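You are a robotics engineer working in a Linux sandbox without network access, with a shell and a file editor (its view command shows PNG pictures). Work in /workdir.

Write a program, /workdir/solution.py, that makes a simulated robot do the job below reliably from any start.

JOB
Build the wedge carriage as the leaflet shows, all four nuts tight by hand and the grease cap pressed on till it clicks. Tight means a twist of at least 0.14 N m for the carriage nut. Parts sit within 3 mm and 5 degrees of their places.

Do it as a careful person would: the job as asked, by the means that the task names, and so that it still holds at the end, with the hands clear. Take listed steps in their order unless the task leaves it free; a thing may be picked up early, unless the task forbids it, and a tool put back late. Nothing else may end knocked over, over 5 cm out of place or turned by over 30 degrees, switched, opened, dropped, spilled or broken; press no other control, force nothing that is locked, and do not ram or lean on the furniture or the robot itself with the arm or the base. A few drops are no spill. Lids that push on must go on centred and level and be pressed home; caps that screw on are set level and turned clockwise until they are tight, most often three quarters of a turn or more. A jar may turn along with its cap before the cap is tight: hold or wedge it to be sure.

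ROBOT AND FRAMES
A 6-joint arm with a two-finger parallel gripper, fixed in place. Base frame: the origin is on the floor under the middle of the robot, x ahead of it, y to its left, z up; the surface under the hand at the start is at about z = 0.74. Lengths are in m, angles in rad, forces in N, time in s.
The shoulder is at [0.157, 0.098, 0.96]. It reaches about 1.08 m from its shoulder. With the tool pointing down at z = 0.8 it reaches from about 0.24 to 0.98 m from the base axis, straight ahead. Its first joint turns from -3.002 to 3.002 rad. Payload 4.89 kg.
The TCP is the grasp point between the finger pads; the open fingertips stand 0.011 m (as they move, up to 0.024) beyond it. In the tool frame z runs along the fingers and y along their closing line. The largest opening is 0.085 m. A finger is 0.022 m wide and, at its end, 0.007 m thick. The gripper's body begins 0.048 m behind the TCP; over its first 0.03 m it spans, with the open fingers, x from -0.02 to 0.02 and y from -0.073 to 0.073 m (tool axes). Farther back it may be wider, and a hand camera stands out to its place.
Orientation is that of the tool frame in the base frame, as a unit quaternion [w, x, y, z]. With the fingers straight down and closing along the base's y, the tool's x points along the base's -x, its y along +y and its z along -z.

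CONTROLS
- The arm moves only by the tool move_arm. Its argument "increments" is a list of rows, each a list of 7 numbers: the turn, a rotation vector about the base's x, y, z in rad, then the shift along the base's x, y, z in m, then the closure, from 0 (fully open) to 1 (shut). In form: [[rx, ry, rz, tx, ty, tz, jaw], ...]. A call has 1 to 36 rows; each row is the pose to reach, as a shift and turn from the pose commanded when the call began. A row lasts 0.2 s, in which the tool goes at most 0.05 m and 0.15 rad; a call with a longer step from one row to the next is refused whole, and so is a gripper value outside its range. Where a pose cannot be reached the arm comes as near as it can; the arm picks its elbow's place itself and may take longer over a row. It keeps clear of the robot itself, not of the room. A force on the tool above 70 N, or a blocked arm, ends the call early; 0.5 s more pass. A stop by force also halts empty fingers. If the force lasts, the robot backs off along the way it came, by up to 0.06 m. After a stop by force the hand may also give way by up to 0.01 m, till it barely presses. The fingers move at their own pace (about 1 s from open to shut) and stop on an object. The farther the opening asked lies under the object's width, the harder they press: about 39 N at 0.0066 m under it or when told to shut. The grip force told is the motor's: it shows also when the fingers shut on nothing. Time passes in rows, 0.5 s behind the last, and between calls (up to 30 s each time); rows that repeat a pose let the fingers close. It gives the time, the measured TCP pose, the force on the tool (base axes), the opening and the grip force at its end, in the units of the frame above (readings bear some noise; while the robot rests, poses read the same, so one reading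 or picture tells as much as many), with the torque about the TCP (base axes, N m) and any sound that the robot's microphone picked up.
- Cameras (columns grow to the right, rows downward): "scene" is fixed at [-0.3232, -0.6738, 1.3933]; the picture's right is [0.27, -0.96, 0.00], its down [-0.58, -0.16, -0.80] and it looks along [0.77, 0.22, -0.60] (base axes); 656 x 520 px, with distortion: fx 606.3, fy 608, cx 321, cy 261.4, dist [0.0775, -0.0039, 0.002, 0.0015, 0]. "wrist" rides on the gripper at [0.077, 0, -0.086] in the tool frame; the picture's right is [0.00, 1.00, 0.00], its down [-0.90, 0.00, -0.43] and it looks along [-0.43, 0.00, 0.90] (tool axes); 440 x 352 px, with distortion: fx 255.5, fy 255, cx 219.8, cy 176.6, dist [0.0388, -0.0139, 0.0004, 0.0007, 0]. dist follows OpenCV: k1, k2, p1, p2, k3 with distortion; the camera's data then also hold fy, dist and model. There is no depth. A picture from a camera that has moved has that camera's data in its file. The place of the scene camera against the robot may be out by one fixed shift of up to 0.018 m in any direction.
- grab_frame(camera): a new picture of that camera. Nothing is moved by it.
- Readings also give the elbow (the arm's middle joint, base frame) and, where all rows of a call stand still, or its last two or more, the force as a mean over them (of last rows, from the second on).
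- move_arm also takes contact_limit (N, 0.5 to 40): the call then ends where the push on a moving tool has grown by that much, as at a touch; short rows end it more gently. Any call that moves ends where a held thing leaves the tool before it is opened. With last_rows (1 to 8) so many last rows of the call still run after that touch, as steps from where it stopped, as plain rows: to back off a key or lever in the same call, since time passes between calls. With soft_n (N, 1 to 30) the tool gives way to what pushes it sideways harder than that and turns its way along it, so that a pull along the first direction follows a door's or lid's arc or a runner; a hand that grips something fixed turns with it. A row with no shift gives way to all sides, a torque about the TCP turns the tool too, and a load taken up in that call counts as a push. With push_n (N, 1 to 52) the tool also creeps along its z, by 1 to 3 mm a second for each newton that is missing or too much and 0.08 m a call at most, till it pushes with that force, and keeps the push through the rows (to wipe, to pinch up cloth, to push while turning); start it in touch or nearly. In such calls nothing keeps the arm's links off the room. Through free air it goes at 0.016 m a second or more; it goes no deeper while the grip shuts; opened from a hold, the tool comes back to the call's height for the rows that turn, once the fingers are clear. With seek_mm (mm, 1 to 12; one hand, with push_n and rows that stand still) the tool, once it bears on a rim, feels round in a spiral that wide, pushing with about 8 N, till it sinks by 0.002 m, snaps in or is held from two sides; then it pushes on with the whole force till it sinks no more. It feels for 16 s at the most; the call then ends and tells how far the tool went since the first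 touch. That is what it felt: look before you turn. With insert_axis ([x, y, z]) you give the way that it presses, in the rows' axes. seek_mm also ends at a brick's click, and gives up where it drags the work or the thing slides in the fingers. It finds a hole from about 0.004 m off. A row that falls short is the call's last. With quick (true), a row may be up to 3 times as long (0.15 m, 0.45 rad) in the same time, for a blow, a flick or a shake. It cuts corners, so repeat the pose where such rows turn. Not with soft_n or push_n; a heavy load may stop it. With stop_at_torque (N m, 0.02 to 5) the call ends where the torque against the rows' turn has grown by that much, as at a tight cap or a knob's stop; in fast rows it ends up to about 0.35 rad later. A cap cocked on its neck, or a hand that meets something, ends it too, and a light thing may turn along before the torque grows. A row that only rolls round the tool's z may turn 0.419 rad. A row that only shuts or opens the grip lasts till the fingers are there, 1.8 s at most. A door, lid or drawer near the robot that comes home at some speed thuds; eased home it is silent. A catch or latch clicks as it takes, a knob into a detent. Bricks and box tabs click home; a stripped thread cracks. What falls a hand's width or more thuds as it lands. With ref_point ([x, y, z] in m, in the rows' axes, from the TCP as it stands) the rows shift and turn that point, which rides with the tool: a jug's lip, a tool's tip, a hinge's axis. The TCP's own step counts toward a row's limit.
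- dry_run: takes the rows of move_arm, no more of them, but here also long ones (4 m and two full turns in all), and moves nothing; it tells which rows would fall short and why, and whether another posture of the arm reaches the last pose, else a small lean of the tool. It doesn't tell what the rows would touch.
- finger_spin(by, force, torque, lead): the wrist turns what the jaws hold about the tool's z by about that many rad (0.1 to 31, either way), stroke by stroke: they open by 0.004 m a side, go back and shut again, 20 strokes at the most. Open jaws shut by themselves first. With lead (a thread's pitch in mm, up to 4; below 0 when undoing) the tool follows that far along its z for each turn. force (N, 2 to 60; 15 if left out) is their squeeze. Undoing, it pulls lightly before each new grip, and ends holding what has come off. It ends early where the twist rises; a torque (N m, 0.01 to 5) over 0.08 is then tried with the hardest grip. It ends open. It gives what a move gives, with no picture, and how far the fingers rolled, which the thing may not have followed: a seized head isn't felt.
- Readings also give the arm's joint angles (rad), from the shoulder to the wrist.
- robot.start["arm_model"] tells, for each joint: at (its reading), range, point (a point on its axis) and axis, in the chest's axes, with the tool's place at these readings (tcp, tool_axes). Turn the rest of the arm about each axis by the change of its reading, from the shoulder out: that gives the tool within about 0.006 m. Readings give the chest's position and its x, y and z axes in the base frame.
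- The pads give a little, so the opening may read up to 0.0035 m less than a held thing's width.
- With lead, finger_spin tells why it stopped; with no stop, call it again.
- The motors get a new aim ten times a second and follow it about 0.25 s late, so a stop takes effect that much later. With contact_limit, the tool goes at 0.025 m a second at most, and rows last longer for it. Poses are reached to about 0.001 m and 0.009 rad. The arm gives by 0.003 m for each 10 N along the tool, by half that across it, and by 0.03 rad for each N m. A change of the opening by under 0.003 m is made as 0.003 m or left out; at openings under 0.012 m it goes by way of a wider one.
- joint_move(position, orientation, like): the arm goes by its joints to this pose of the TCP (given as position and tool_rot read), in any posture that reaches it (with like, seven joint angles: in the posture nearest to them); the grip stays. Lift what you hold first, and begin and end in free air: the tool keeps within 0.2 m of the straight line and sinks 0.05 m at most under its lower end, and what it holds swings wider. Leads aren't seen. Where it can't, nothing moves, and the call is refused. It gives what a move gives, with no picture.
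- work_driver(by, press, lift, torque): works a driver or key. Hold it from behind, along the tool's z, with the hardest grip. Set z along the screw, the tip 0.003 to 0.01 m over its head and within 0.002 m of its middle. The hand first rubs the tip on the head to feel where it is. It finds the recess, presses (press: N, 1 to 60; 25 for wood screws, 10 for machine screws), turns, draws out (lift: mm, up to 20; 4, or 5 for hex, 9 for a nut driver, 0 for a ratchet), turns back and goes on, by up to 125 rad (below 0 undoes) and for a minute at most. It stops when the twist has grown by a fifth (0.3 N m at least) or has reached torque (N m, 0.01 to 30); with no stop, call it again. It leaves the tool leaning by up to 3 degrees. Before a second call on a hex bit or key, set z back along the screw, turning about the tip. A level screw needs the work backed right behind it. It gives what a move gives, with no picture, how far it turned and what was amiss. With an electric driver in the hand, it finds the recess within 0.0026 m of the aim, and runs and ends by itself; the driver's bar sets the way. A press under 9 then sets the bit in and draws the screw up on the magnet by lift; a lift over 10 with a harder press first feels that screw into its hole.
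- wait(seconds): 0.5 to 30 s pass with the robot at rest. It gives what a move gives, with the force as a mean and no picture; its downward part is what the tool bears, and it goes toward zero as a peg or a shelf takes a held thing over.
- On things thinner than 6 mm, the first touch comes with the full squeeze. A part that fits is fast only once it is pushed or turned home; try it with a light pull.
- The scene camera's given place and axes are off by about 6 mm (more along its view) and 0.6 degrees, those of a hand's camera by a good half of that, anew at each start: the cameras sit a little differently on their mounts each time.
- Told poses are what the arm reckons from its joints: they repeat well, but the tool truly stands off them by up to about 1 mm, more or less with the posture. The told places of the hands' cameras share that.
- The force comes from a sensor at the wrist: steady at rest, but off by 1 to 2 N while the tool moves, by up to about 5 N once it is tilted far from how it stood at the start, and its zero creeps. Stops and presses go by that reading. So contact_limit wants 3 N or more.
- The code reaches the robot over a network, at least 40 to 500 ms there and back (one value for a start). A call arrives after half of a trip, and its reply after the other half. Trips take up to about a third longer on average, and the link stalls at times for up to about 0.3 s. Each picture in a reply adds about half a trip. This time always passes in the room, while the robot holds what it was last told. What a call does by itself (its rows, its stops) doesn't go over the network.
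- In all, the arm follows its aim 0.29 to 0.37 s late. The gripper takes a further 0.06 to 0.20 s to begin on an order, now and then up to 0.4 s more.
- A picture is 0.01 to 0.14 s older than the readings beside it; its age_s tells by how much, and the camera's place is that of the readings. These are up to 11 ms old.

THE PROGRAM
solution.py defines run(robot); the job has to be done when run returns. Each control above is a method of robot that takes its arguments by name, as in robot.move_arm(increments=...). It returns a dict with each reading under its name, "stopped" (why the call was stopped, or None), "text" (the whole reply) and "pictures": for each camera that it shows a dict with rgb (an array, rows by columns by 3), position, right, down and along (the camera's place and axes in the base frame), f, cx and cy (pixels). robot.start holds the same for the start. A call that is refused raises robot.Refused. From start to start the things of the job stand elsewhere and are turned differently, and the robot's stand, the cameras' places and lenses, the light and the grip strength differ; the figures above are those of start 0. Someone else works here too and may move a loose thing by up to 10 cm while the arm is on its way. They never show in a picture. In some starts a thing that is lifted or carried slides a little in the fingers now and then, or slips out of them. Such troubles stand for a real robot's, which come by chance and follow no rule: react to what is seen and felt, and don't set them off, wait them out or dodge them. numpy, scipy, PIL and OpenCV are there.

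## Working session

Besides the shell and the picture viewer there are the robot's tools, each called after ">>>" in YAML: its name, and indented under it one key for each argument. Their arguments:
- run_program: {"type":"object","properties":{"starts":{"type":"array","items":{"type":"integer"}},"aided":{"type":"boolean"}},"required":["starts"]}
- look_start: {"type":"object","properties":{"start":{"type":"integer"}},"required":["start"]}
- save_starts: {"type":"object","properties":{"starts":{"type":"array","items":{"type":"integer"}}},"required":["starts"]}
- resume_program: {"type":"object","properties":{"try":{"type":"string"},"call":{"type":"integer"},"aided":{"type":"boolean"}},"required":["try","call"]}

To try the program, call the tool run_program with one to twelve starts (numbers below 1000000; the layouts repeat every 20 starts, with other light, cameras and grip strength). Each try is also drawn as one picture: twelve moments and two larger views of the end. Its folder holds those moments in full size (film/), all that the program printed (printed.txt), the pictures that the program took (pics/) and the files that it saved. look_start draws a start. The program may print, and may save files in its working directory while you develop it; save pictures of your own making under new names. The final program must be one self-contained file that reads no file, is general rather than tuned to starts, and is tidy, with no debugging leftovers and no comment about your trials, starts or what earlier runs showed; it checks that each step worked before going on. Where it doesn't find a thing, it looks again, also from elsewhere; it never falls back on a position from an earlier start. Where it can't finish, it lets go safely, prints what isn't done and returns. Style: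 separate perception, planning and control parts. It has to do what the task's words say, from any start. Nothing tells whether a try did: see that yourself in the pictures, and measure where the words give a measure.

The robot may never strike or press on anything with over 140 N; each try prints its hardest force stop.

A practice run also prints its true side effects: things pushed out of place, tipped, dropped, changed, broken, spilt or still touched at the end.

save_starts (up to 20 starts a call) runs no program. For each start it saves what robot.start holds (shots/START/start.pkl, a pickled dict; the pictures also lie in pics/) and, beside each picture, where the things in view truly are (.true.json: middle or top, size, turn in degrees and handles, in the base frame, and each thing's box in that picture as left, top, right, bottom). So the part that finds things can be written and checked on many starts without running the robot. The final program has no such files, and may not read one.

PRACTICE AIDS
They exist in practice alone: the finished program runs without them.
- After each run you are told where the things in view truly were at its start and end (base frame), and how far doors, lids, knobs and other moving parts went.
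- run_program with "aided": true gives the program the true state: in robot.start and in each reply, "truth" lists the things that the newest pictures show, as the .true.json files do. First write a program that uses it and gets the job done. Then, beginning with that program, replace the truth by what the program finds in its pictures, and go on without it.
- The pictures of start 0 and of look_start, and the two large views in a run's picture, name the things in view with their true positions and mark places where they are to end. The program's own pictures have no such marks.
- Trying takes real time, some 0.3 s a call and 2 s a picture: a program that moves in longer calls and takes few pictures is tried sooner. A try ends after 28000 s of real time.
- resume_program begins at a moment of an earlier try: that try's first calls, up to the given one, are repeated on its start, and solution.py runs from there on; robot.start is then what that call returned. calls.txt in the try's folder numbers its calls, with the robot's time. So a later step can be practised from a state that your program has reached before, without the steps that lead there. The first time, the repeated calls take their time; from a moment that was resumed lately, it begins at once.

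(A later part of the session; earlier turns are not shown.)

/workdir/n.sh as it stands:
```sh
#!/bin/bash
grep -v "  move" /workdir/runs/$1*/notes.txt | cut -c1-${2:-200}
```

```bash
cd /workdir && ls runs | tail -8 && ./n.sh 019_start210 220 | sed -n 1,200p
```

```text
017_start200
018_start200
019_start208
019_start210
019_start213
019_start214
019_start215
019_start216
[62s p20] calibrated 12 [ 0.0755 -0.0062 -0.0901] [ 0.5307 -0.4018  0.7398] -147.080557252344 0.94
[74s p20] gauged 0.7397469384085757
[146s p46]    brass shim 0.95(0.427,-0.730,0.763) 0.94(0.465,-0.769,0.763) 0.56(0.465,-0.772,0.741) 0.55(0.423,-0.734,0.741)
[146s p46]    keeper bar 0.97(0.786,-0.208,0.745) 0.95(0.880,-0.099,0.745) 0.26(0.866,-0.257,0.745) 0.22(0.705,-0.158,0.745)
[146s p46]    wear pad 0.99(1.005,-0.359,0.746) 0.98(0.839,-0.447,0.746) 0.51(0.909,0.145,0.746)
[146s p46]    spacer bar 0.96(0.741,-0.523,0.749) 0.94(0.701,-0.240,0.749) 0.26(0.441,-0.388,0.763) 0.22(0.434,-0.461,0.763)
[146s p46]    washer 0.97(0.291,-0.714,0.764) 0.96(0.331,-0.674,0.764) 0.94(0.370,-0.635,0.764) 0.93(0.410,-0.595,0.764) 0.81(0.409,-0.594,0.756) 0.73(0.331,-0.673,0.756)
[146s p46]    flanged bush 0.86(0.605,-0.595,0.751) L0.67(0.505,-0.728,0.770) L0.58(0.466,-0.691,0.770)
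[146s p46]    nut 0.91(0.232,-0.610,0.745) 0.89(0.256,-0.563,0.745) 0.88(0.345,-0.483,0.745) 0.84(0.166,-0.742,0.745) L0.33(0.395,-0.408,0.762) L0.24(0.587,-0.282,0.762)
[146s p46]    grease cap 0.97(0.275,-0.871,0.746) L0.54(0.425,-0.818,0.760) L0.54(0.474,-0.692,0.760)
[146s p46]    dowel pin 0.98(0.354,-0.884,0.754) 0.95(0.324,-0.851,0.754) L0.49(0.400,-0.404,0.759) L0.47(0.585,-0.283,0.759)
[146s p46] SLOT 0 wear pad real 190 cpu 25
[183s p49]   search wear pad 0.08 0.92(1.0038,-0.3576,0.7462) 0.38(1.0234,-0.3040,0.7462) 0.35(0.9840,-0.4127,0.7462) 0.22(0.9789,-0.3069,0.7462)
[183s p49]   rearrange wear pad None -0.8191520442889919
[212s p52]   search wear pad 0.08 0.98(0.9054,-0.3223,0.7462) 0.31(0.8869,-0.3801,0.7462) 0.28(0.8338,-0.3855,0.7462) 0.17(0.8837,-0.2676,0.7462)
[223s p53]   picked wear pad w 0.03 at [-0.13 -0.2  23.55] fit [-0.4  0.2 -0.1  0.3  0.8  1.2] 0.96 124 shift 0.8
[231s p54]    slide [ 0.  -0.   0.   0.3 -0.4  0.2] 0.97 shift 0.0
[231s p54]    plate [0.18 0.12 1.3 ] 0.95 99
[233s p54]    entering [0. 0.] False 1.4 inside 2.000000000000001 [-1.1 -0.8  0.7]
[233s p55]    slide [-0.  -0.   0.1  0.3 -1.2  0.5] 0.96 shift 0.1
[234s p55]    down 0.4 [-1.1 -0.4  5.7]
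[245s p55]    touch True 0.6 [-0.4 -0.1  0.9]
[246s p55] SLOT 1 wear pad real 274 cpu 26
[258s p58]   search wear pad 0.08 0.98(0.8389,-0.4470,0.7462) 0.43(0.8343,-0.3876,0.7462) 0.43(0.8433,-0.5043,0.7462) 0.27(0.8817,-0.4824,0.7462)
[270s p59]   picked wear pad w 0.03 at [ 0.19  0.22 23.95] fit [-0.6  0.2 -0.2 -0.5  1.1  2. ] 0.96 125 shift 1.3
[278s p60]    slide [-0.   0.   0.  -0.6 -0.5  0.1] 0.97 shift 0.0
[278s p60]    plate [ 0.07 -0.12  0.24] 0.94 102
[280s p60]    entering [0. 0.] True 4.2 inside 2.000000000000001 [-1.3 -1.4  0.2]
[282s p61]    slide [-0.  -0.  -0.  -0.1 -2.5  0.1] 0.97 shift 0.1
[282s p61]    plate [ 0.09 -0.26 -0.16] 0.95 103
[284s p61]    entering [0. 0.] True 4.4 inside 2.000000000000001 [-0.5  0.1  1.2]
[286s p62]    slide [-0.   0.  -0.   0.1 -4.3  0. ] 0.97 shift 0.2
[286s p62]    plate [-0.15 -0.2  -0.14] 0.94 101
[288s p62]    entering [0.7 0. ] False 1.2 inside 2.000000000000001 [-0.2 -0.4  0.1]
[288s p63]    slide [-0.1 -0.   0.   0.  -3.4  0.3] 0.95 shift 0.2
[290s p63]    down 0.4 [-0.2 -0.3  1.3]
[300s p63]    touch True 0.5 [-0.9 -0.1  2.7]
[302s p63] SLOT 2 dowel pin real 336 cpu 27
[314s p66]   search dowel pin 0.06 0.88(0.3539,-0.8844,0.7540) L0.35(0.3565,-0.8923,0.7450) L0.35(0.3317,-0.8501,0.7450) L0.34(0.3253,-0.8640,0.7450)
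[314s p66]   rearrange dowel pin (np.float64(-0.9848077530122084), np.float64(0.005956335071473168), array([ 0.2311, -0.7948,  0.7698]), np.float64(-0.9848077530122081)) None
[327s p67]   picked dowel pin w 0.0096 at [ 3.65 -0.01 15.3 ] fit [0.1 0.1 0.  0.  0.  0. ] 0.82 22 shift 0.3
[351s p70]   search dowel pin 0.06 0.84(0.2308,-0.7937,0.7540) L0.25(0.2245,-0.8022,0.7450)
[362s p71]   picked dowel pin w 0.01 at [ 0.05  0.04 23.3 ] fit [ 0.   0.1 -0.   0.   0.   0. ] 0.77 22 shift 0.2
[372s p72]    slide [-0.8 -0.1  0.   0.   0.   0. ] 0.36 shift 1.4
[372s p72] SETBACK the dowel pin has shifted in the fingers
[398s p75]   search dowel pin 0.06 0.92(0.7446,-0.3749,0.7540) L0.42(0.7463,-0.3858,0.7450) L0.26(0.7523,-0.3674,0.7450)
[409s p76]   picked dowel pin w 0.01 at [-0.34  0.11 22.8 ] fit [ 0.4  0.2 -0.   0.   0.   0. ] 0.86 22 shift 0.9
[417s p77]    slide [-0.9  0.   0.   0.   0.   0. ] 0.23 shift 1.5
[417s p77] SETBACK the dowel pin has shifted in the fingers
[443s p80]   search dowel pin 0.06 0.81(0.7441,-0.3747,0.7540) L0.35(0.7457,-0.3861,0.7450) L0.26(0.7519,-0.3684,0.7450)
[454s p81]   picked dowel pin w 0.0096 at [-0.11 -0.02 23.6 ] fit [ 0.2  0.2 -0.   0.   0.   0. ] 0.86 22 shift 0.5
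[462s p82]    slide [-0.1 -0.   0.   0.   0.   0. ] 0.86 shift 0.1
[462s p82]    plate [-0.44  0.5   0.  ] 0.93 103
[464s p82]    entering [0. 0.] True 11.9 inside 9.399999999999999 [-0.9 -0.7  0.2]
[481s p82]    sought 5.4 [ -1.    0.2   5.4  -9.3  -1.1 -17.1]
[481s p82]    down 5.4 [ 1.7 -3.7  7.5]
[493s p82]    touch True 7.2 [-0.2 -1.3  0.2]
[497s p82]    pressed 0.6 [-11.1   6.1  50.1]
[498s p82] SLOT 3 dowel pin real 559 cpu 29
[512s p85]   search dowel pin 0.06 0.81(0.3238,-0.8515,0.7540) L0.36(0.3334,-0.8507,0.7450) L0.35(0.3169,-0.8581,0.7450)
[523s p86]   picked dowel pin w 0.0096 at [ 0.12  0.33 22.9 ] fit [ 0.3  0.1 -0.   0.   0.   0. ] 0.82 22 shift 0.6
[532s p87]    slide [-0.4  0.  -0.   0.   0.   0. ] 0.91 shift 0.7
[532s p87]    plate [ 0.02 -0.19  0.15] 0.91 92
[534s p87]    entering [0. 0.] True 11.4 inside 9.399999999999999 [-1.3 -1.5  0.3]
[551s p87]    sought 4.6 [ 0.2  0.1  4.6  8.7 -6.6 22.1]
[551s p87]    down 4.6 [2.1 5.8 7.4]
[563s p87]    touch True 6.5 [-0.5 -1.4  0.7]
[566s p87]    pressed 0.4 [-6.4  8.5 49.8]
[568s p87] SLOT 4 brass shim real 660 cpu 30
[580s p90]   search brass shim 0.08 0.96(0.4268,-0.7306,0.7628) 0.37(0.4800,-0.6776,0.7628) 0.34(0.5187,-0.7157,0.7628) 0.30(0.4105,-0.8212,0.7628)
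[590s p91]   picked brass shim w 0.026 at [-0.05 -0.63 19.95] fit [-0.2  0.1  0.  -0.1 -3.7  2.5] 0.97 224 shift 0.7
[592s p91] SETBACK the brass shim has slipped out of the fingers
[602s p94]   search brass shim 0.08 0.96(0.4274,-0.7313,0.7628) 0.39(0.4120,-0.8219,0.7628) 0.38(0.5187,-0.7160,0.7628) 0.35(0.4812,-0.6787,0.7628)
[616s p95]   picked brass shim w 0.026 at [ 0.3  -0.04 20.15] fit [-0.6  0.1 -0.1  0.  -3.2  2.9] 0.98 224 shift 1.5
[622s p96]    slide [-0.1  0.1  0.2  0.1 -2.7 -0. ] 0.96 shift 0.2
[622s p96]    plate [0.07 0.14 0.9 ] 1.0 59
[624s p96]    entering [0. 0.] False 39.3 inside 40.0 [-1.4 -0.5 -0.3]
[624s p97]    slide [-0.1  0.1 -0.2  0.   2.4  0.8] 0.94 shift 0.3
[627s p97]    down 11.4 [-0.7 -1.  -0.2]
[640s p97]    touch True 0.2 [-0.6 -1.7  1.2]
[641s p97] SLOT 5 brass shim real 746 cpu 31
[653s p100]   search brass shim 0.08 0.96(0.4649,-0.7688,0.7628) 0.36(0.5177,-0.7160,0.7628) 0.25(0.3886,-0.8417,0.7628) 0.21(0.4541,-0.7455,0.7628)
[664s p101]   picked brass shim w 0.026 at [-0.03  0.12 19.85] fit [-0.3  0.2 -0.1 -0.1 -2.   2.6] 0.96 224 shift 1.0
[670s p102]    slide [-0.1  0.   0.2  0.  -3.5  2.5] 0.87 shift 0.4
[670s p102]    plate [-0.08 -0.21 -0.66] 1.0 54
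[672s p102]    entering [0. 0.] False 39.3 inside 40.0 [-0.5 -1.1 -0.1]
[672s p103]    slide [-0.1 -0.   0.   0.  -0.8  2.7] 0.94 shift 0.4
[675s p103]    down 12.8 [-0.9 -0.8 -0.3]
[687s p103]    touch True 0.5 [-1.3 -1.2  1. ]
[689s p103] SLOT 6 spacer bar real 805 cpu 32
[700s p106]   search spacer bar 0.08 0.98(0.7414,-0.5233,0.7490) 0.33(0.7322,-0.4488,0.7490) 0.29(0.7506,-0.5978,0.7490) 0.11(0.6946,-0.4505,0.7490)
[714s p107]   picked spacer bar w 0.026 at [ 0.25  0.13 22.  ] fit [ 0.5  0.1 -0.4  0.3  0.9  0.9] 0.9 208 shift 0.9
[719s p108]    slide [-0.8  0.1  0.8 -0.   3.7  0.3] 0.94 shift 1.6
[722s p109]    slide [-0.7  0.   0.7 -0.2 -4.4 -0.8] 0.92 shift 0.9
[722s p109]    plate [ 0.29 -0.3   0.5 ] 0.99 68
[724s p109]    entering [0. 0.] False 37.6 inside 38.5 [-0.5 -0.7 -4.6]
[724s p110]    slide [ 0.  -0.  -0.  -0.1 -0.  -0. ] 0.97 shift 0.1
[729s p110]    down -0.5 [ 1.3 -4.5 -2.5]
[738s p110]    touch True -0.2 [-1.2 -0.7  1.2]
[740s p110] SLOT 7 spacer bar real 881 cpu 33
[751s p113]   search spacer bar 0.08 0.97(0.7006,-0.2401,0.7490) 0.33(0.6593,-0.1773,0.7490) 0.27(0.7418,-0.3026,0.7490) 0.16(0.5966,-0.1716,0.7490)
[764s p114]   picked spacer bar w 0.026 at [-0.01  0.17 22.2 ] fit [-0.2  0.2  0.4 -0.1 -0.5  2.5] 0.99 206 shift 0.7
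[770s p115]    slide [-0.2  0.   0.3  0.1 -7.3 -0.3] 0.96 shift 0.4
[770s p115]    plate [-0.07 -0.32 -2.28] 1.0 55
[772s p115]    entering [0. 0.] False 37.6 inside 38.5 [-1.2 -0.8 -4.9]
[772s p116]    slide [-0.2 -0.   0.3  0.  -5.4 -0.6] 0.98 shift 0.3
[776s p116]    down 0.3 [-1.1 -0.8 -2.8]
[786s p116]    touch True -0.1 [-1.3 -1.   0.2]
[787s p116] SLOT 8 keeper bar real 947 cpu 34
[800s p119]   search keeper bar 0.08 0.97(0.7858,-0.2072,0.7450) 0.25(0.7134,-0.1626,0.7450) 0.23(0.8589,-0.2521,0.7450) 0.17(0.7183,-0.2234,0.7450)
[812s p120]   picked keeper bar w 0.042 at [-0.04  0.24 19.1 ] fit [-0.   0.2  0.4  0.3  3.   3.6] 0.94 227 shift 1.1
[820s p121]    slide [ 0.1 -0.1 -0.3  0.3  0.  -1.2] 0.91 shift 0.4
[820s p121]    plate [-0.76  0.23 -2.63] 0.99 72
[822s p121]    entering [0. 0.] False 19.9 inside 20.5 [-1.2 -1.9 -4.3]
[822s p122]    slide [ 0.1 -0.1 -0.3  0.1  0.5 -1.1] 0.97 shift 0.4
[825s p122]    down 0.5 [-1.1 -1.3 -3.7]
[839s p122]    touch True 0.0 [-1.4 -1.   1.4]
[840s p122] SLOT 9 keeper bar real 1016 cpu 35
[852s p125]   search keeper bar 0.08 0.97(0.8802,-0.0985,0.7450) 0.27(0.8237,-0.0285,0.7450) 0.23(0.9329,-0.1636,0.7450) 0.17(0.8876,-0.0295,0.7450)
[864s p126]   picked keeper bar w 0.042 at [-0.21 -0.24 19.7 ] fit [-0.9  0.1  0.6  0.   6.   1.9] 0.95 228 shift 1.6
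[873s p127]    slide [ 0.1  0.1  0.3  0.2 -0.6  0.3] 0.94 shift 0.6
[873s p127]    plate [ 0.09 -0.31 -0.86] 0.98 55
[875s p127]    entering [0. 0.] False 19.0 inside 20.5 [-1.2 -1.  -4.2]
[875s p128]    slide [ 0.4  0.1  0.2  0.3 -1.9  0.1] 0.92 shift 0.8
[878s p128]    down 0.2 [-1.5 -1.  -3.3]
[887s p128]    touch True 0.1 [-1.2 -1.7  1.2]
[888s p128] SLOT 10 washer real 1078 cpu 36
[900s p131]   search washer 0.06 0.91(0.2910,-0.7137,0.7640) 0.59(0.3302,-0.6748,0.7560) 0.47(0.2915,-0.7162,0.7560)
[910s p132]   picked washer w 0.0232 at [-0.2  -0.08 23.1 ] fit [-0.5 -0.1  0.5  0.   0.   0. ] 0.77 57 shift 0.3
[914s p132] SETBACK the washer has slipped out of the fingers
[926s p135]   search washer 0.06 0.87(0.4102,-0.6260,0.7560) 0.64(0.4092,-0.6255,0.7640) 0.43(0.4117,-0.5939,0.7560)
[939s p136]   picked washer w 0.0248 at [ 0.01 -0.27 23.1 ] fit [-0.2  0.1 -0.   0.   0.   0. ] 0.91 57 shift 0.4
[946s p137]    slide [-0. -0.  0.  0.  0.  0.] 0.84 shift 0.0
[946s p137]    plate [ 0.08 -0.26 -0.71] 0.97 68
[948s p137]    entering [0. 0.] False 9.6 inside 10.500000000000005 [-1.1 -1.2  1. ]
[949s p137]    down -0.0 [-1.7 -1.3  4. ]
[958s p137]    touch True 0.28 [-0.8 -1.8  0.8]
[959s p137] SLOT 11 washer real 1173 cpu 36
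[971s p140]   search washer 0.06 0.95(0.3306,-0.6742,0.7640) 0.60(0.3702,-0.6350,0.7560) 0.54(0.3312,-0.6768,0.7560) 0.36(0.2876,-0.7171,0.7560)
[982s p141]   picked washer w 0.0232 at [-0.1   0.01 22.8 ] fit [-0.5 -0.1  0.5  0.   0.   0. ] 0.75 57 shift 0.3
[986s p141] SETBACK the washer has slipped out of the fingers
[998s p144]   search washer 0.06 0.24(0.5622,-0.5019,0.7402) 0.07(0.5908,-0.5166,0.7420)
[1008s p147]   search washer 0.19 0.34(0.6757,-0.3631,0.7420) 0.33(0.5009,-0.5826,0.7420) 0.31(0.4036,-0.3604,0.7420) 0.29(0.5627,-0.4962,0.7481)
[1019s p150]   search washer 0.06 0.94(0.3697,-0.6344,0.7640) 0.68(0.4110,-0.5945,0.7560) 0.54(0.3712,-0.6365,0.7560) 0.36(0.3262,-0.6763,0.7560)
[1030s p151]   picked washer w 0.0232 at [-0.09 -0.02 22.3 ] fit [-1.2 -0.1  0.2  0.   0.   0. ] 0.79 57 shift 1.7
[1036s p152]    slide [ 0.1  0.  -0.1  0.   0.   0. ] 0.81 shift 0.2
[1036s p152]    plate [-0.42 -0.02  1.41] 0.95 44
[1038s p152]    entering [0. 0.] False 9.4 inside 10.500000000000005 [-0.6 -2.1  0.6]
[1039s p152]    down -0.3 [-1.9 -0.3  4.7]
[1048s p152]    touch True -0.12 [-0.4 -1.9  0.9]
[1049s p152] SLOT 12 washer real 1285 cpu 37
[1061s p155]   search washer 0.06 0.95(0.4100,-0.5940,0.7640) 0.56(0.4117,-0.5957,0.7560) 0.32(0.3659,-0.6366,0.7560) 0.27(0.3734,-0.6308,0.7640)
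[1072s p156]   picked washer w 0.0232 at [-0.01  0.03 22.4 ] fit [-0.5  0.   0.   0.   0.   0. ] 0.86 57 shift 0.8
[1077s p157]    slide [ 0. -0. -0.  0.  0.  0.] 0.88 shift 0.0
[1077s p157]    plate [ 0.34 -0.07  3.25] 0.93 68
[1079s p157]    entering [0. 0.] False 9.5 inside 10.500000000000005 [-0.8 -2.   0.6]
[1081s p157]    down -0.0 [-0.9 -2.   0.9]
[1090s p157]    touch True 0.18 [-1.3 -1.5  1. ]
[1091s p157] SLOT 13 washer real 1347 cpu 38
[1161s p183]    washer 0.40(0.287,-0.710,0.764) 0.39(0.415,-0.595,0.756) 0.35(0.295,-0.717,0.756)
[1161s p183]    flanged bush 0.86(0.605,-0.595,0.751) L0.35(0.264,-0.866,0.756)
[1161s p183]    nut 0.90(0.232,-0.610,0.745) 0.89(0.345,-0.484,0.745) 0.86(0.166,-0.742,0.745) 0.86(0.256,-0.563,0.745) L0.51(0.502,-0.573,0.748) L0.39(0.663,-0.403,0.762)
[1161s p183]    grease cap 0.93(0.275,-0.871,0.746) L0.40(0.617,-0.585,0.747) L0.33(0.263,-0.867,0.746)
[1239s p209]    washer 0.39(0.289,-0.718,0.756) 0.37(0.293,-0.708,0.764) 0.36(0.372,-0.630,0.764)
[1239s p209]    flanged bush 0.85(0.605,-0.595,0.751) L0.38(0.284,-0.859,0.756)
[1239s p209]    nut 0.89(0.344,-0.483,0.745) 0.88(0.232,-0.610,0.745) 0.86(0.167,-0.742,0.745) 0.86(0.256,-0.563,0.745) L0.49(0.504,-0.576,0.748) L0.37(0.609,-0.296,0.762)
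[1239s p209]    grease cap 0.95(0.275,-0.871,0.746) L0.37(0.589,-0.597,0.746) 0.36(0.598,-0.610,0.746)
[1239s p209] SETBACK no washer was found
[1320s p235]    washer 0.38(0.415,-0.595,0.756) 0.37(0.295,-0.717,0.756) 0.34(0.366,-0.633,0.764)
[1320s p235]    flanged bush 0.88(0.605,-0.595,0.751) L0.41(0.267,-0.864,0.756)
[1320s p235]    nut 0.91(0.345,-0.484,0.745) 0.90(0.232,-0.610,0.745) 0.88(0.256,-0.563,0.745) 0.82(0.166,-0.742,0.745) L0.50(0.503,-0.573,0.748) L0.44(0.662,-0.405,0.762)
[1320s p235]    grease cap 0.96(0.275,-0.871,0.746) L0.44(0.619,-0.588,0.746) L0.34(0.264,-0.866,0.746)
[1398s p261]    washer 0.39(0.289,-0.718,0.756) 0.36(0.368,-0.639,0.756) 0.36(0.327,-0.678,0.756)
[1398s p261]    flanged bush 0.88(0.605,-0.595,0.751) L0.36(0.279,-0.861,0.756)
[1398s p261]    nut 0.92(0.256,-0.563,0.745) 0.92(0.232,-0.610,0.745) 0.89(0.166,-0.742,0.745) 0.86(0.345,-0.483,0.745) L0.42(0.503,-0.574,0.748) L0.37(0.610,-0.297,0.762)
[1398s p261]    grease cap 0.99(0.275,-0.871,0.746) 0.31(0.594,-0.609,0.746) L0.30(0.283,-0.864,0.747)
[1398s p261] SETBACK no washer was found
[1477s p287]    washer 0.37(0.414,-0.595,0.756) 0.35(0.295,-0.717,0.756) 0.35(0.366,-0.632,0.764)
[1477s p287]    flanged bush 0.89(0.605,-0.595,0.751) L0.42(0.266,-0.865,0.756)
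[1477s p287]    nut 0.92(0.232,-0.610,0.745) 0.91(0.256,-0.563,0.745) 0.89(0.345,-0.483,0.745) 0.86(0.166,-0.742,0.745) L0.48(0.503,-0.573,0.748) L0.38(0.663,-0.403,0.762)
[1477s p287]    grease cap 0.97(0.275,-0.871,0.746) 0.49(0.619,-0.586,0.746) L0.35(0.264,-0.867,0.746)
[1555s p313]    washer 0.39(0.288,-0.718,0.756) 0.37(0.372,-0.630,0.764) 0.37(0.293,-0.708,0.764)
[1555s p313]    flanged bush 0.87(0.605,-0.595,0.751) L0.37(0.284,-0.862,0.752)
[1555s p313]    nut 0.92(0.232,-0.610,0.745) 0.90(0.167,-0.742,0.745) 0.90(0.345,-0.483,0.745) 0.86(0.256,-0.563,0.745) L0.43(0.504,-0.576,0.748) L0.40(0.610,-0.296,0.762)
[1555s p313]    grease cap 0.99(0.275,-0.871,0.746) L0.31(0.284,-0.863,0.747) 0.31(0.600,-0.611,0.746)
[1555s p313] SETBACK no washer was found
[1635s p339]    washer 0.41(0.295,-0.716,0.756) 0.40(0.414,-0.595,0.756) 0.38(0.366,-0.632,0.764)
[1635s p339]    flanged bush 0.87(0.605,-0.595,0.751) L0.43(0.267,-0.863,0.756)
[1635s p339]    nut 0.90(0.256,-0.563,0.745) 0.90(0.232,-0.610,0.745) 0.88(0.345,-0.483,0.745) 0.86(0.166,-0.742,0.745) L0.50(0.500,-0.573,0.748) L0.41(0.664,-0.403,0.762)
[1635s p339]    grease cap 0.97(0.276,-0.871,0.746) L0.39(0.617,-0.585,0.747) 0.36(0.263,-0.869,0.746)
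[1714s p365]    washer 0.38(0.290,-0.718,0.756) 0.35(0.293,-0.708,0.764) 0.35(0.373,-0.630,0.764)
[1714s p365]    flanged bush 0.87(0.605,-0.595,0.751) L0.34(0.283,-0.860,0.756)
[1714s p365]    nut 0.91(0.167,-0.742,0.745) 0.90(0.232,-0.610,0.745) 0.89(0.256,-0.563,0.745) 0.88(0.345,-0.483,0.745) L0.42(0.502,-0.573,0.748) L0.39(0.611,-0.297,0.762)
[1714s p365]    grease cap 0.98(0.275,-0.871,0.746) L0.36(0.589,-0.601,0.746) L0.33(0.285,-0.863,0.746)
[1714s p365] SETBACK no washer was found
[1798s p391]    washer 0.38(0.414,-0.595,0.756) 0.38(0.295,-0.717,0.756) 0.36(0.374,-0.636,0.756)
[1798s p391]    flanged bush 0.87(0.605,-0.595,0.751) L0.39(0.265,-0.865,0.756)
[1798s p391]    nut 0.91(0.232,-0.610,0.745) 0.90(0.345,-0.483,0.745) 0.89(0.256,-0.563,0.745) 0.84(0.166,-0.742,0.745) L0.54(-0.143,-0.339,0.748) L0.47(0.502,-0.574,0.748)
[1798s p391]    grease cap 0.97(0.275,-0.871,0.746) 0.44(0.619,-0.587,0.746) L0.40(0.607,-0.579,0.746)
[1878s p417]    washer 0.40(0.289,-0.718,0.756) 0.37(0.369,-0.639,0.756) 0.35(0.293,-0.708,0.764)
```

```bash
cd /workdir && for s in 210 214 215 216; do echo "=== $s"; grep -n -B7 -A2 "slipped" runs/019_start$s/notes.txt | cut -c1-260; done
```

```text
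=== 210
272-[583s p90]      move 5 {} None F [-0.8 -1.2  0.3] w 0.0404 off [-0.5 -0.5  0.5 -4.5  0.3 -1.8] 
273-[584s p90]      move 1 {} None F [-1.  -1.5  0.3] w 0.0404 off [-0.5 -0.5  0.5 -4.5  0.3 -1.8] 
274-[586s p90]      move 9 {'contact_limit': 6} None F [-0.3 -1.3  0.1] w 0.0404 off [-0.6 -0.4  0.3 -4.5  0.3 -1.8] 
275-[588s p90]      move 4 {'contact_limit': 6} None F [-0.8 -0.9  0.5] w 0.0404 off [ 0.5 -0.6  0.1 -4.5  0.3 -1.8] 
276-[590s p90]      move 1 {} None F [-0.1 -0.9  0. ] w 0.026 off [ 0.5 -0.5 -0.1  2.9  3.4 -1.8] 
277-[590s p91]   picked brass shim w 0.026 at [-0.05 -0.63 19.95] fit [-0.2  0.1  0.  -0.1 -3.7  2.5] 0.97 224 shift 0.7
278-[592s p91]      move 4 {} stopped in row 4: the held thing left the tool; the commanded pose is now the measured one F [-0.2 -1.8  0. ] w 0.0187 off [ 0.2 -0.3  0.3  2.9  3.4 -1.8] 
279:[592s p91] SETBACK the brass shim has slipped out of the fingers
280-[593s p91]      move 1 {} None F [-0.5 -1.7  0. ] w 0.0187 off [-0.   0.  -0.1  0.   0.   0. ] 
281-[595s p91]      move 5 {} None F [-0.7 -1.5  0.5] w 0.0852 off [ 0.1 -0.  -0.   2.8  3.5 -1.8] 
--
464-[904s p131]      move 1 {} None F [-1.  -1.2  0. ] w 0.0396 off [-0.2  0.4 -0.1 -2.8 -0.4 -0.8] 
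465-[907s p131]      move 8 {'contact_limit': 6} None F [-1.6 -0.7  0.6] w 0.0396 off [-0.1  0.4 -0.1 -2.8 -0.4 -0.8] 
466-[908s p131]      move 4 {'contact_limit': 6} None F [-1.1 -0.8  1. ] w 0.0396 off [-0.1  0.3  0.6 -2.8 -0.4 -0.8] 
467-[910s p131]      move 1 {} None F [-1.2 -0.8  0.9] w 0.0232 off [ 0.   0.3  0.6 -2.8 -0.4 -0.8] 
468-[910s p132]   picked washer w 0.0232 at [-0.2  -0.08 23.1 ] fit [-0.5 -0.1  0.5  0.   0.   0. ] 0.77 57 shift 0.3
469-[912s p132]      move 4 {} None F [-1.2 -1.1 -0.2] w 0.0232 off [ 0.2  0.2 -0.  -2.8 -0.4 -0.8] 
470-[914s p132]      move 17 {} stopped in row 7: the held thing left the tool; the commanded pose is now the measured one F [-1.4 -1.3  0. ] w 0.0175 off [-155.4 -288.2   -0.4   -6.3    1.3 -207.5] 
471:[914s p132] SETBACK the washer has slipped out of the fingers
472-[915s p132]      move 1 {} None F [-1.  -1.   0.6] w 0.0175 off [ 0.5  0.6  0.3  1.7 -1.1  2.8] 
473-[919s p132]      move 12 {} None F [-1.2 -1.3  1.2] w 0.0848 off [ 0.5  0.6  0.1 -0.9  1.8 -1.2] 
--
506-[976s p140]      move 1 {} None F [-1.5 -1.2  0.1] w 0.0396 off [-0.3 -0.2  0.2 -0.4  2.8 -2.4] 
507-[979s p140]      move 8 {'contact_limit': 6} None F [-0.7 -1.   0.5] w 0.0396 off [ 0.1 -0.3  0.6 -0.4  2.8 -2.4] 
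508-[980s p140]      move 4 {'contact_limit': 6} None F [-0.7 -1.6  1. ] w 0.0396 off [ 0.   0.   0.2 -0.4  2.8 -2.4] 
509-[982s p140]      move 1 {} None F [-0.8 -1.5  0.8] w 0.0232 off [ 0.   0.1  0.3 -0.4  2.8 -2.4] 
510-[982s p141]   picked washer w 0.0232 at [-0.1   0.01 22.8 ] fit [-0.5 -0.1  0.5  0.   0.   0. ] 0.75 57 shift 0.3
511-[984s p141]      move 4 {} None F [-0.7 -0.6 -0.2] w 0.0232 off [ 0.1  0.3  0.2 -0.4  2.8 -2.4] 
512-[986s p141]      move 14 {} stopped in row 9: the held thing left the tool; the commanded pose is now the measured one F [-0.8 -1.5 -0.7] w 0.018 off [ -84.9 -117.6   -0.1    0.3    0.1 -106.5] 
513:[986s p141] SETBACK the washer has slipped out of the fingers
514-[987s p141]      move 1 {} None F [-0.8 -1.6 -0.6] w 0.018 off [-0.1 -0.1  0.   2.4 -3.8 -2.8] 
515-[991s p141]      move 11 {} None F [-1.1 -1.5  0.2] w 0.0852 off [ 0.1  0.1  0.4  2.8 -0.6 -2.9] 
=== 214
107-[255s p65]      move 15 {} None F [-0.3 -0.4  0.6] w 0.0445 off [ 0.  -0.2  0.3  2.   0.2  0.6] 
108-[256s p65]      move 1 {} None F [-0.3 -0.9  0.7] w 0.0445 off [ 0.  -0.2  0.3  2.   0.2  0.6] 
109-[259s p65]      move 11 {'contact_limit': 6} None F [-0.5 -0.1  0.9] w 0.0445 off [0.1 0.  0.2 1.8 2.2 0.6] 
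110-[260s p65]      move 5 {'contact_limit': 6} None F [ 0.5 -0.1  0.9] w 0.0445 off [0.2 0.1 0.2 1.8 2.2 0.6] 
111-[262s p65]      move 1 {} None F [0.4 0.3 1.1] w 0.03 off [0.1 0.1 0.3 2.  0.2 0.6] 
112-[262s p66]   picked wear pad w 0.03 at [ 0.14 -0.14 24.05] fit [-0.1  0.1 -0.6  0.   1.3  2. ] 0.96 137 shift 0.9
113-[264s p66]      move 5 {} stopped in row 5: the held thing left the tool; the commanded pose is now the measured one F [0.4 0.7 1. ] w 0.0213 off [-0.1  0.1 -0.5  2.   0.2  0.6] 
114:[264s p66] SETBACK the wear pad has slipped out of the fingers
115-[266s p66]      move 1 {} None F [0.4 0.5 0.9] w 0.0244 off [0.  0.  0.3 0.  0.  0. ] 
116-[270s p66]      move 11 {} None F [-0.8  0.1  1. ] w 0.0851 off [0.1 0.2 0.3 0.8 1.8 0.3] 
=== 215
236-[529s p82]      move 1 {} None F [-0.3  0.   1.1] w 0.0403 off [ 0.1 -0.5  0.1  0.3  4.5 -0.6] 
237-[531s p82]      move 9 {'contact_limit': 6} None F [0.  0.3 1.9] w 0.0403 off [ 0.4 -0.2 -0.4  0.3  4.5 -0.6] 
238-[533s p82]      move 4 {'contact_limit': 6} None F [-0.2  0.8  1.5] w 0.0403 off [ 0.3 -0.3 -0.6  0.3  4.5 -0.6] 
239-[535s p82]      move 1 {} None F [0.4 0.4 1.6] w 0.0259 off [ 0.3 -0.3 -0.4  0.   0.  -0.6] 
240-[535s p83]   picked brass shim w 0.0259 at [-0.02 -0.38 19.65] fit [ 0.2 -0.3 -0.2  0.1 -0.   0.5] 0.92 263 shift 0.7
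241-[537s p83]      move 4 {} None F [-0.3  0.2  0.5] w 0.0259 off [ 0.3  0.4 -0.2  1.8  0.8 -0.6] 
242-[540s p83]      move 13 {} stopped in row 8: the held thing left the tool; the commanded pose is now the measured one F [-0.4 -0.2  1.4] w 0.0189 off [ -22.9 -147.6    0.2   -3.8    5.    62.4] 
243:[540s p83] SETBACK the brass shim has slipped out of the fingers
244-[541s p83]      move 1 {} None F [-0.3 -0.3  2.1] w 0.0189 off [ 0.1  0.4  0.1  0.7 -1.9  0. ] 
245-[544s p83]      move 7 {} None F [0.  0.  1.3] w 0.0851 off [ 0.3  0.2 -0.2  1.1 -6.2 -1.8] 
=== 216
385-[743s p111]      move 1 {} None F [ 0.2  0.2 -0.7] w 0.0566 off [ 0.  -0.1 -0.5 -0.3  2.8 -1.9] 
386-[746s p111]      move 11 {'contact_limit': 6} None F [-0.3  0.5  0.1] w 0.0566 off [ 0.1 -0.2  0.2 -0.3  2.8 -1.9] 
387-[748s p111]      move 5 {'contact_limit': 6} None F [-0.2  0.7 -0.2] w 0.0566 off [ 0.2 -0.1 -0.3 -0.3  2.8 -1.9] 
388-[750s p111]      move 1 {} None F [-0.7  0.9 -0.2] w 0.0421 off [-0.1 -0.1 -0.1 -0.3  2.8 -1.9] 
389-[750s p112]   picked keeper bar w 0.0421 at [ 0.05  0.16 19.  ] fit [-0.1 -0.   0.3 -1.9  0.6 -1. ] 0.96 258 shift 0.4
390-[752s p112]      move 5 {} None F [-0.2  0.6 -4.5] w 0.0421 off [ 0.   0.  -0.   0.9  4.4 -1.9] 
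391-[755s p112]      move 20 {} stopped in row 10: the held thing left the tool; the commanded pose is now the measured one F [-0.2  0.7 -0.4] w 0.0355 off [ 260.5  185.1    0.2    2.7   -3.6 -286.4] 
392:[755s p112] SETBACK the keeper bar has slipped out of the fingers
393-[756s p112]      move 1 {} None F [ 0.   0.4 -0.4] w 0.0355 off [-0.2 -0.5  0.   0.  -0.  -0. ] 
394-[760s p112]      move 9 {} None F [ 0.1  0.  -0.5] w 0.085 off [ 0.2 -0.7  0.1  1.  -4.4  2.8] 
```

```bash
cd /workdir && ./n.sh 019_start214 200 | sed -n 12,60p;  ./n.sh 019_start215 200 | sed -n 12,90p
```

```text
[167s p56] SLOT 0 wear pad real 217 cpu 27
[204s p59]   search wear pad 0.08 0.99(0.6543,0.3640,0.7462) 0.41(0.6099,0.4036,0.7462) 0.31(0.6921,0.2605,0.7462) 0.24(0.7107,0.3674,0.7462)
[217s p60]   picked wear pad w 0.03 at [ 0.04 -0.27 23.35] fit [ 0.1  0.1 -0.8 -0.2  7.2 -1.4] 0.94 138 shift 0.5
[225s p61]    slide [-0.   0.   0.2 -0.2 -5.1  1. ] 0.96 shift 0.2
[225s p61]    plate [0.33 0.17 0.69] 0.8 99
[227s p61]    entering [0. 0.] False 1.2 inside 2.000000000000001 [ 0.1 -0.2  1.4]
[227s p62]    slide [-0.5  0.1  0.4 -0.2  0.1  0.4] 1.0 shift 0.6
[228s p62]    down 0.4 [-1.3  0.7  5.7]
[238s p62]    touch True 0.4 [ 0.6 -0.7  1.6]
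[239s p62] SLOT 1 wear pad real 280 cpu 28
[250s p65]   search wear pad 0.08 0.98(0.6336,0.2517,0.7462) 0.38(0.5722,0.2419,0.7462) 0.22(0.6004,0.2058,0.7462) 0.17(0.6703,0.2859,0.7462)
[262s p66]   picked wear pad w 0.03 at [ 0.14 -0.14 24.05] fit [-0.1  0.1 -0.6  0.   1.3  2. ] 0.96 137 shift 0.9
[264s p66] SETBACK the wear pad has slipped out of the fingers
[277s p69]   search wear pad 0.08 0.35(0.6355,0.2533,0.7462) 0.25(0.6353,0.2516,0.7482) 0.17(0.6944,0.2455,0.7462)
[286s p72]   search wear pad 0.19 0.39(0.6354,0.2518,0.7459) 0.37(0.8169,0.1135,0.7462) 0.34(0.7277,0.0714,0.7462) 0.24(0.6359,0.2531,0.7462)
[355s p98]    brass shim 0.86(0.618,-0.315,0.763) 0.86(0.672,-0.315,0.763) 0.35(0.617,-0.389,0.763) 0.33(0.672,-0.241,0.763)
[355s p98]    keeper bar 0.89(0.448,0.253,0.745) 0.88(0.577,0.460,0.745) 0.23(0.662,0.462,0.745) 0.23(0.448,0.177,0.745)
[355s p98]    wear pad 0.54(0.907,0.647,0.746) 0.40(0.339,0.644,0.746) 0.34(0.299,0.676,0.746)
[355s p98]    spacer bar 0.85(0.405,-0.059,0.749) 0.76(0.527,0.256,0.749) 0.30(0.355,-0.097,0.749) 0.25(0.499,-0.038,0.763)
[355s p98]    washer 0.95(0.510,-0.231,0.764) 0.94(0.510,-0.343,0.764) 0.94(0.510,-0.287,0.764) 0.88(0.510,-0.399,0.764) 0.80(0.509,-0.287,0.756) 0.70(0.510,-0.345,0.756)
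[355s p98]    flanged bush L0.46(0.572,-0.450,0.752) L0.42(0.670,-0.257,0.770) L0.39(0.618,-0.257,0.770)
[355s p98]    nut 0.75(0.395,-0.338,0.745) 0.71(0.383,-0.295,0.745) 0.70(0.388,-0.375,0.745) L0.48(0.445,-0.187,0.748) L0.31(0.588,0.260,0.748) L0.30(0.684,0.247,0.748)
[355s p98]    grease cap 0.96(0.448,-0.480,0.746) L0.46(0.665,-0.252,0.760) 0.44(0.678,-0.377,0.760)
[355s p98]    dowel pin 0.90(0.412,-0.460,0.754) 0.87(0.714,-0.170,0.754) L0.55(0.482,-0.097,0.759) L0.54(0.595,0.259,0.745)
[395s p101]   search wear pad 0.08 0.35(0.8518,0.6407,0.7462) 0.33(0.9584,0.6405,0.7462) 0.29(1.0051,0.6832,0.7462) 0.13(0.8207,0.6831,0.7462)
[405s p104]   search wear pad 0.19 0.45(0.9776,0.6484,0.7462) 0.42(0.7468,0.6432,0.7462) 0.41(1.0729,0.7354,0.7462) 0.38(0.8912,0.6484,0.7462)
[478s p130]    brass shim 0.93(0.618,-0.315,0.763) 0.90(0.672,-0.315,0.763) 0.36(0.672,-0.386,0.763) 0.35(0.618,-0.240,0.763)
[478s p130]    keeper bar 0.92(0.577,0.460,0.745) 0.86(0.447,0.253,0.745) 0.21(0.448,0.169,0.745) 0.20(0.492,0.458,0.745)
[478s p130]    wear pad 0.46(0.348,0.644,0.746) 0.38(0.308,0.671,0.746) 0.31(0.635,0.252,0.746)
[478s p130]    spacer bar 0.81(0.405,-0.060,0.749) 0.71(0.527,0.255,0.749) 0.28(0.499,-0.045,0.763) 0.26(0.591,0.105,0.763)
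[478s p130]    washer 0.97(0.510,-0.343,0.764) 0.96(0.510,-0.399,0.764) 0.96(0.510,-0.287,0.764) 0.96(0.510,-0.231,0.764) 0.75(0.510,-0.286,0.756) 0.66(0.510,-0.229,0.756)
[478s p130]    flanged bush L0.73(0.574,-0.450,0.756) L0.36(0.668,-0.261,0.770) L0.36(0.671,-0.366,0.766)
[478s p130]    nut 0.76(0.394,-0.339,0.745) 0.68(0.388,-0.376,0.745) 0.67(0.384,-0.295,0.745) L0.51(0.446,-0.189,0.748) L0.40(0.447,-0.194,0.762) L0.35(0.351,0.067,0.748)
[478s p130]    grease cap 0.93(0.448,-0.480,0.746) L0.52(0.666,-0.378,0.760) 0.45(0.677,-0.378,0.760)
[478s p130]    dowel pin 0.93(0.412,-0.461,0.754) 0.91(0.713,-0.169,0.754) L0.63(0.476,-0.087,0.759) L0.56(0.448,-0.198,0.759)
[518s p133]   search wear pad 0.08 0.44(0.3456,0.6456,0.7462) 0.43(0.4040,0.6456,0.7462) 0.17(0.3024,0.6980,0.7462) 0.15(0.3412,0.7378,0.7462)
[528s p136]   search wear pad 0.19 0.44(0.3453,0.6448,0.7462) 0.40(0.5096,0.6447,0.7462) 0.39(0.4179,0.6447,0.7462) 0.30(0.3051,0.6849,0.7462)
[528s p136] SETBACK no wear pad was found
[601s p162]    brass shim 0.88(0.618,-0.315,0.763) 0.85(0.672,-0.315,0.763) 0.35(0.617,-0.389,0.763) 0.34(0.672,-0.242,0.763)
[601s p162]    keeper bar 0.97(0.448,0.253,0.745) 0.91(0.577,0.460,0.745) 0.23(0.661,0.462,0.745) 0.21(0.448,0.171,0.745)
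[601s p162]    wear pad 0.38(0.339,0.644,0.746) 0.31(0.638,0.066,0.760) 0.27(0.522,0.091,0.760)
[601s p162]    spacer bar 0.85(0.405,-0.059,0.749) 0.75(0.527,0.255,0.749) 0.32(0.355,-0.089,0.749) 0.26(0.501,-0.032,0.763)
[601s p162]    washer 0.96(0.510,-0.231,0.764) 0.95(0.510,-0.343,0.764) 0.94(0.510,-0.287,0.764) 0.93(0.510,-0.399,0.764) 0.77(0.510,-0.287,0.756) 0.73(0.510,-0.344,0.756)
[601s p162]    flanged bush L0.48(0.573,-0.450,0.752) L0.37(0.618,-0.259,0.770) L0.36(0.671,-0.262,0.766)
[601s p162]    nut 0.72(0.383,-0.295,0.745) 0.71(0.395,-0.338,0.745) 0.68(0.388,-0.375,0.745) L0.53(0.446,-0.187,0.748) L0.31(0.684,0.247,0.748) L0.31(0.479,-0.096,0.762)
[601s p162]    grease cap 0.94(0.448,-0.480,0.746) 0.42(0.625,-0.254,0.760) 0.41(0.612,-0.252,0.760)
[601s p162]    dowel pin 0.92(0.413,-0.460,0.754) 0.90(0.714,-0.169,0.754) L0.57(0.476,-0.086,0.759) L0.55(0.483,-0.097,0.759)
[687s p188]    brass shim 0.94(0.618,-0.315,0.763) 0.92(0.672,-0.315,0.763) 0.36(0.672,-0.389,0.763) 0.36(0.618,-0.389,0.763)
[687s p188]    keeper bar 0.92(0.577,0.460,0.745) 0.87(0.447,0.253,0.745) 0.20(0.492,0.458,0.745) 0.20(0.448,0.167,0.745)
[161s p47] SLOT 0 wear pad real 195 cpu 25
[197s p50]   search wear pad 0.08 0.99(0.8460,-0.5068,0.7462) 0.40(0.8152,-0.4543,0.7462) 0.37(0.8758,-0.5575,0.7462) 0.22(0.9007,-0.5209,0.7462)
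[197s p50]   rearrange wear pad (np.float64(-0.984807753012208), np.float64(0.0058330971192981215), array([ 0.7588, -0.4218,  0.7677]), np.float64(-0.9848077530122081)) None
[210s p51]   picked wear pad w 0.0301 at [ 7.61  0.31 20.65] fit [-0.2 -0.2 -0.4 -0.4  6.3 -4. ] 0.95 150 shift 1.0
[236s p54]   search wear pad 0.08 0.99(0.7553,-0.4194,0.7462) 0.40(0.7044,-0.3887,0.7462) 0.25(0.7417,-0.3644,0.7462) 0.25(0.7005,-0.4331,0.7462)
[248s p55]   picked wear pad w 0.0301 at [ 0.28  0.2  24.35] fit [-0.2 -0.1 -0.6 -0.2  4.   0.3] 0.96 148 shift 0.9
[258s p56]    slide [ 0.2 -0.1 -0.3 -0.1  5.  -0.2] 0.97 shift 0.2
[258s p56]    plate [-0.1   0.05 -0.97] 0.96 95
[260s p56]    entering [0. 0.] False 1.0 inside 2.000000000000001 [ 0.4 -0.1  0.3]
[260s p57]    slide [ 0.  -0.1 -0.3 -0.2  5.7  0.1] 0.95 shift 0.3
[260s p57]    down 1.0 [ 0.4 -0.1  0.3]
[273s p57]    touch True 0.4 [-0.4  0.1  1.3]
[275s p57] SLOT 1 wear pad real 294 cpu 26
[288s p60]   search wear pad 0.08 0.98(0.6944,-0.1559,0.7462) 0.41(0.6656,-0.1048,0.7462) 0.38(0.7237,-0.2081,0.7462) 0.23(0.7098,-0.1015,0.7462)
[299s p61]   picked wear pad w 0.0301 at [ 0.16 -0.57 23.95] fit [ 0.  -0.2 -0.3 -0.   7.7 -1.3] 0.96 148 shift 0.5
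[308s p62]    slide [ 0.2 -0.  -0.4 -0.5  1.1 -0.9] 0.95 shift 0.3
[308s p62]    plate [0.25 0.57 1.74] 0.94 105
[310s p62]    entering [0. 0.] False 1.3 inside 2.000000000000001 [0.  0.3 1.4]
[310s p63]    slide [-0.  -0.  -0.2 -0.1  1.3 -0.4] 0.96 shift 0.3
[312s p63]    down 0.4 [-0.8  0.8  6.2]
[325s p63]    touch True 0.6 [-0.4  0.   1.1]
[327s p63] SLOT 2 dowel pin real 348 cpu 27
[339s p66]   search dowel pin 0.06 0.83(0.5255,-0.7652,0.7540) L0.30(0.5191,-0.7729,0.7450) L0.27(0.5329,-0.7751,0.7450) L0.26(0.5359,-0.7636,0.7450)
[350s p67]   picked dowel pin w 0.0099 at [ 0.52 -0.39 23.3 ] fit [-0.1  0.1  0.   0.   0.   0. ] 0.78 23 shift 0.3
[358s p68]    slide [ 0.1 -0.1 -0.   0.   0.   0. ] 0.78 shift 0.3
[358s p68]    plate [ 0.07 -0.56  0.83] 0.9 92
[361s p68]    entering [0. 0.] True 11.2 inside 9.399999999999999 [-0.3  0.4  1.7]
[378s p68]    sought 3.9 [-0.3 -0.1  3.9  4.4  0.2  8.8]
[378s p68]    down 3.9 [-5.1  4.8  8.7]
[389s p68]    touch True 4.8 [-0.3 -0.1  2. ]
[393s p68]    pressed 0.3 [-7.4  9.9 51.2]
[394s p68] SLOT 3 dowel pin real 443 cpu 27
[407s p71]   search dowel pin 0.06 0.85(0.4324,-0.6044,0.7540) L0.46(0.4784,-0.5856,0.7590) L0.43(0.4633,-0.5655,0.7590) L0.30(0.4657,-0.5553,0.7590)
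[419s p72]   picked dowel pin w 0.0099 at [-0.5   0.44 23.3 ] fit [-0.1  0.2  0.   0.   0.   0. ] 0.7 23 shift 0.4
[427s p73]    slide [ 0.4 -0.1  0.   0.   0.   0. ] 0.7 shift 0.8
[427s p73]    plate [ 0.35 -0.38 -0.51] 1.0 97
[429s p73]    entering [0. 0.] True 10.4 inside 9.399999999999999 [ 0.1 -0.5 -0.8]
[447s p73]    sought 4.5 [ 0.1 -0.2  4.5 -1.8 -8.1 -1.9]
[447s p73]    down 4.5 [0.7 4.1 9.1]
[457s p73]    touch True 5.2 [ 0.5 -0.4  1.3]
[461s p73]    pressed 0.3 [-7.7 11.3 50.9]
[463s p73] SLOT 4 brass shim real 546 cpu 28
[475s p76]   search brass shim 0.08 0.92(0.3551,-0.7305,0.7628) 0.34(0.4461,-0.7159,0.7628) 0.32(0.3409,-0.8226,0.7628) 0.30(0.3008,-0.7824,0.7628)
[486s p77]   picked brass shim w 0.0259 at [-0.31 -0.42 20.45] fit [ 0.2 -0.3 -0.1  0.2  2.4 -0.2] 0.92 259 shift 0.8
[493s p78]    slide [ 0.1  0.1 -0.2 -0.4  2.6 -1.9] 0.9 shift 0.3
[493s p78]    plate [ 0.2  -0.13  1.57] 1.0 52
[495s p78]    entering [0. 0.] False 39.3 inside 40.0 [0.6 0.4 0.8]
[495s p79]    slide [ 0.1  0.1 -0.8 -0.1  9.5 -1.2] 0.89 shift 0.4
[498s p79]    down 12.1 [ 0.  -0.6  0.3]
[511s p79]    touch True 0.23 [-0.3 -0.5  2.5]
[513s p79] SLOT 5 brass shim real 608 cpu 29
[524s p82]   search brass shim 0.08 0.90(0.3930,-0.7686,0.7628) 0.34(0.4462,-0.7154,0.7628) 0.27(0.3405,-0.8227,0.7628) 0.15(0.3306,-0.8014,0.7628)
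[535s p83]   picked brass shim w 0.0259 at [-0.02 -0.38 19.65] fit [ 0.2 -0.3 -0.2  0.1 -0.   0.5] 0.92 263 shift 0.7
[540s p83] SETBACK the brass shim has slipped out of the fingers
[552s p86]   search brass shim 0.08 0.70(0.4490,-0.6617,0.7628) 0.25(0.4587,-0.6634,0.7408) 0.16(0.5202,-0.6151,0.7408) 0.11(0.5238,-0.6402,0.7408)
[566s p86] SETBACK the brass shim isn't between the fingers as it should be
[578s p89]   search brass shim 0.08 0.90(0.4498,-0.6621,0.7628) 0.41(0.4694,-0.6446,0.7408) 0.28(0.3880,-0.7160,0.7628) 0.17(0.4100,-0.7288,0.7628)
[594s p89] SETBACK the brass shim isn't between the fingers as it should be
[606s p92]   search brass shim 0.08 0.90(0.4499,-0.6620,0.7628) 0.46(0.4679,-0.6455,0.7408) 0.29(0.3880,-0.7168,0.7628) 0.18(0.4093,-0.7295,0.7628)
[621s p92] SETBACK the brass shim isn't between the fingers as it should be
[633s p95]   search brass shim 0.08 0.92(0.4498,-0.6622,0.7628) 0.45(0.4678,-0.6459,0.7408) 0.26(0.3882,-0.7167,0.7628)
[649s p95] SETBACK the brass shim isn't between the fingers as it should be
[660s p98]   search brass shim 0.08 0.87(0.4500,-0.6621,0.7628) 0.41(0.4677,-0.6467,0.7408) 0.28(0.3880,-0.7166,0.7628) 0.17(0.4101,-0.7288,0.7628)
[676s p98] SETBACK the brass shim isn't between the fingers as it should be
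```

```bash
cd /workdir && cat k.py && python k.py runs/019_start214 67,68,69 1 3 && cp tmp/a.png tmp/a1.png && python k.py runs/019_start215 84,85,86,87,88,89 1 3 && cp tmp/a.png tmp/a2.png && python k.py runs/019_start210 142,143,144,145,146,147 1 3 && cp tmp/a.png tmp/a3.png
```

```text
"""k.py runDir i,j,k [scale] [cols] [crop x0,y0,x1,y1] -> tmp/a.png"""
import sys
from off import *
def kept(d,i):
    shot,tool,mount,width=pickle.load(open(f'{d}/kept/{i}.pkl','rb')); return Picture(shot,tool,mount,width)
if __name__=='__main__':
    d=sys.argv[1]; idx=[int(i) for i in sys.argv[2].split(',')]
    s=float(sys.argv[3]) if len(sys.argv)>3 else 1; cols=int(sys.argv[4]) if len(sys.argv)>4 else 3
    ims=[]
    for i in idx:
        im=show(kept(d,i),[],s,dim=len(sys.argv)>6)
        if len(sys.argv)>5:
            x0,y0,x1,y1=[int(int(v)*s) for v in sys.argv[5].split(',')]; im=im[y0:y1,x0:x1].copy()
        cv2.putText(im,str(i),(5,20),0,0.7,(0,255,255),2); ims.append(im)
    cv2.imwrite('tmp/a.png',tile(ims,cols))
```

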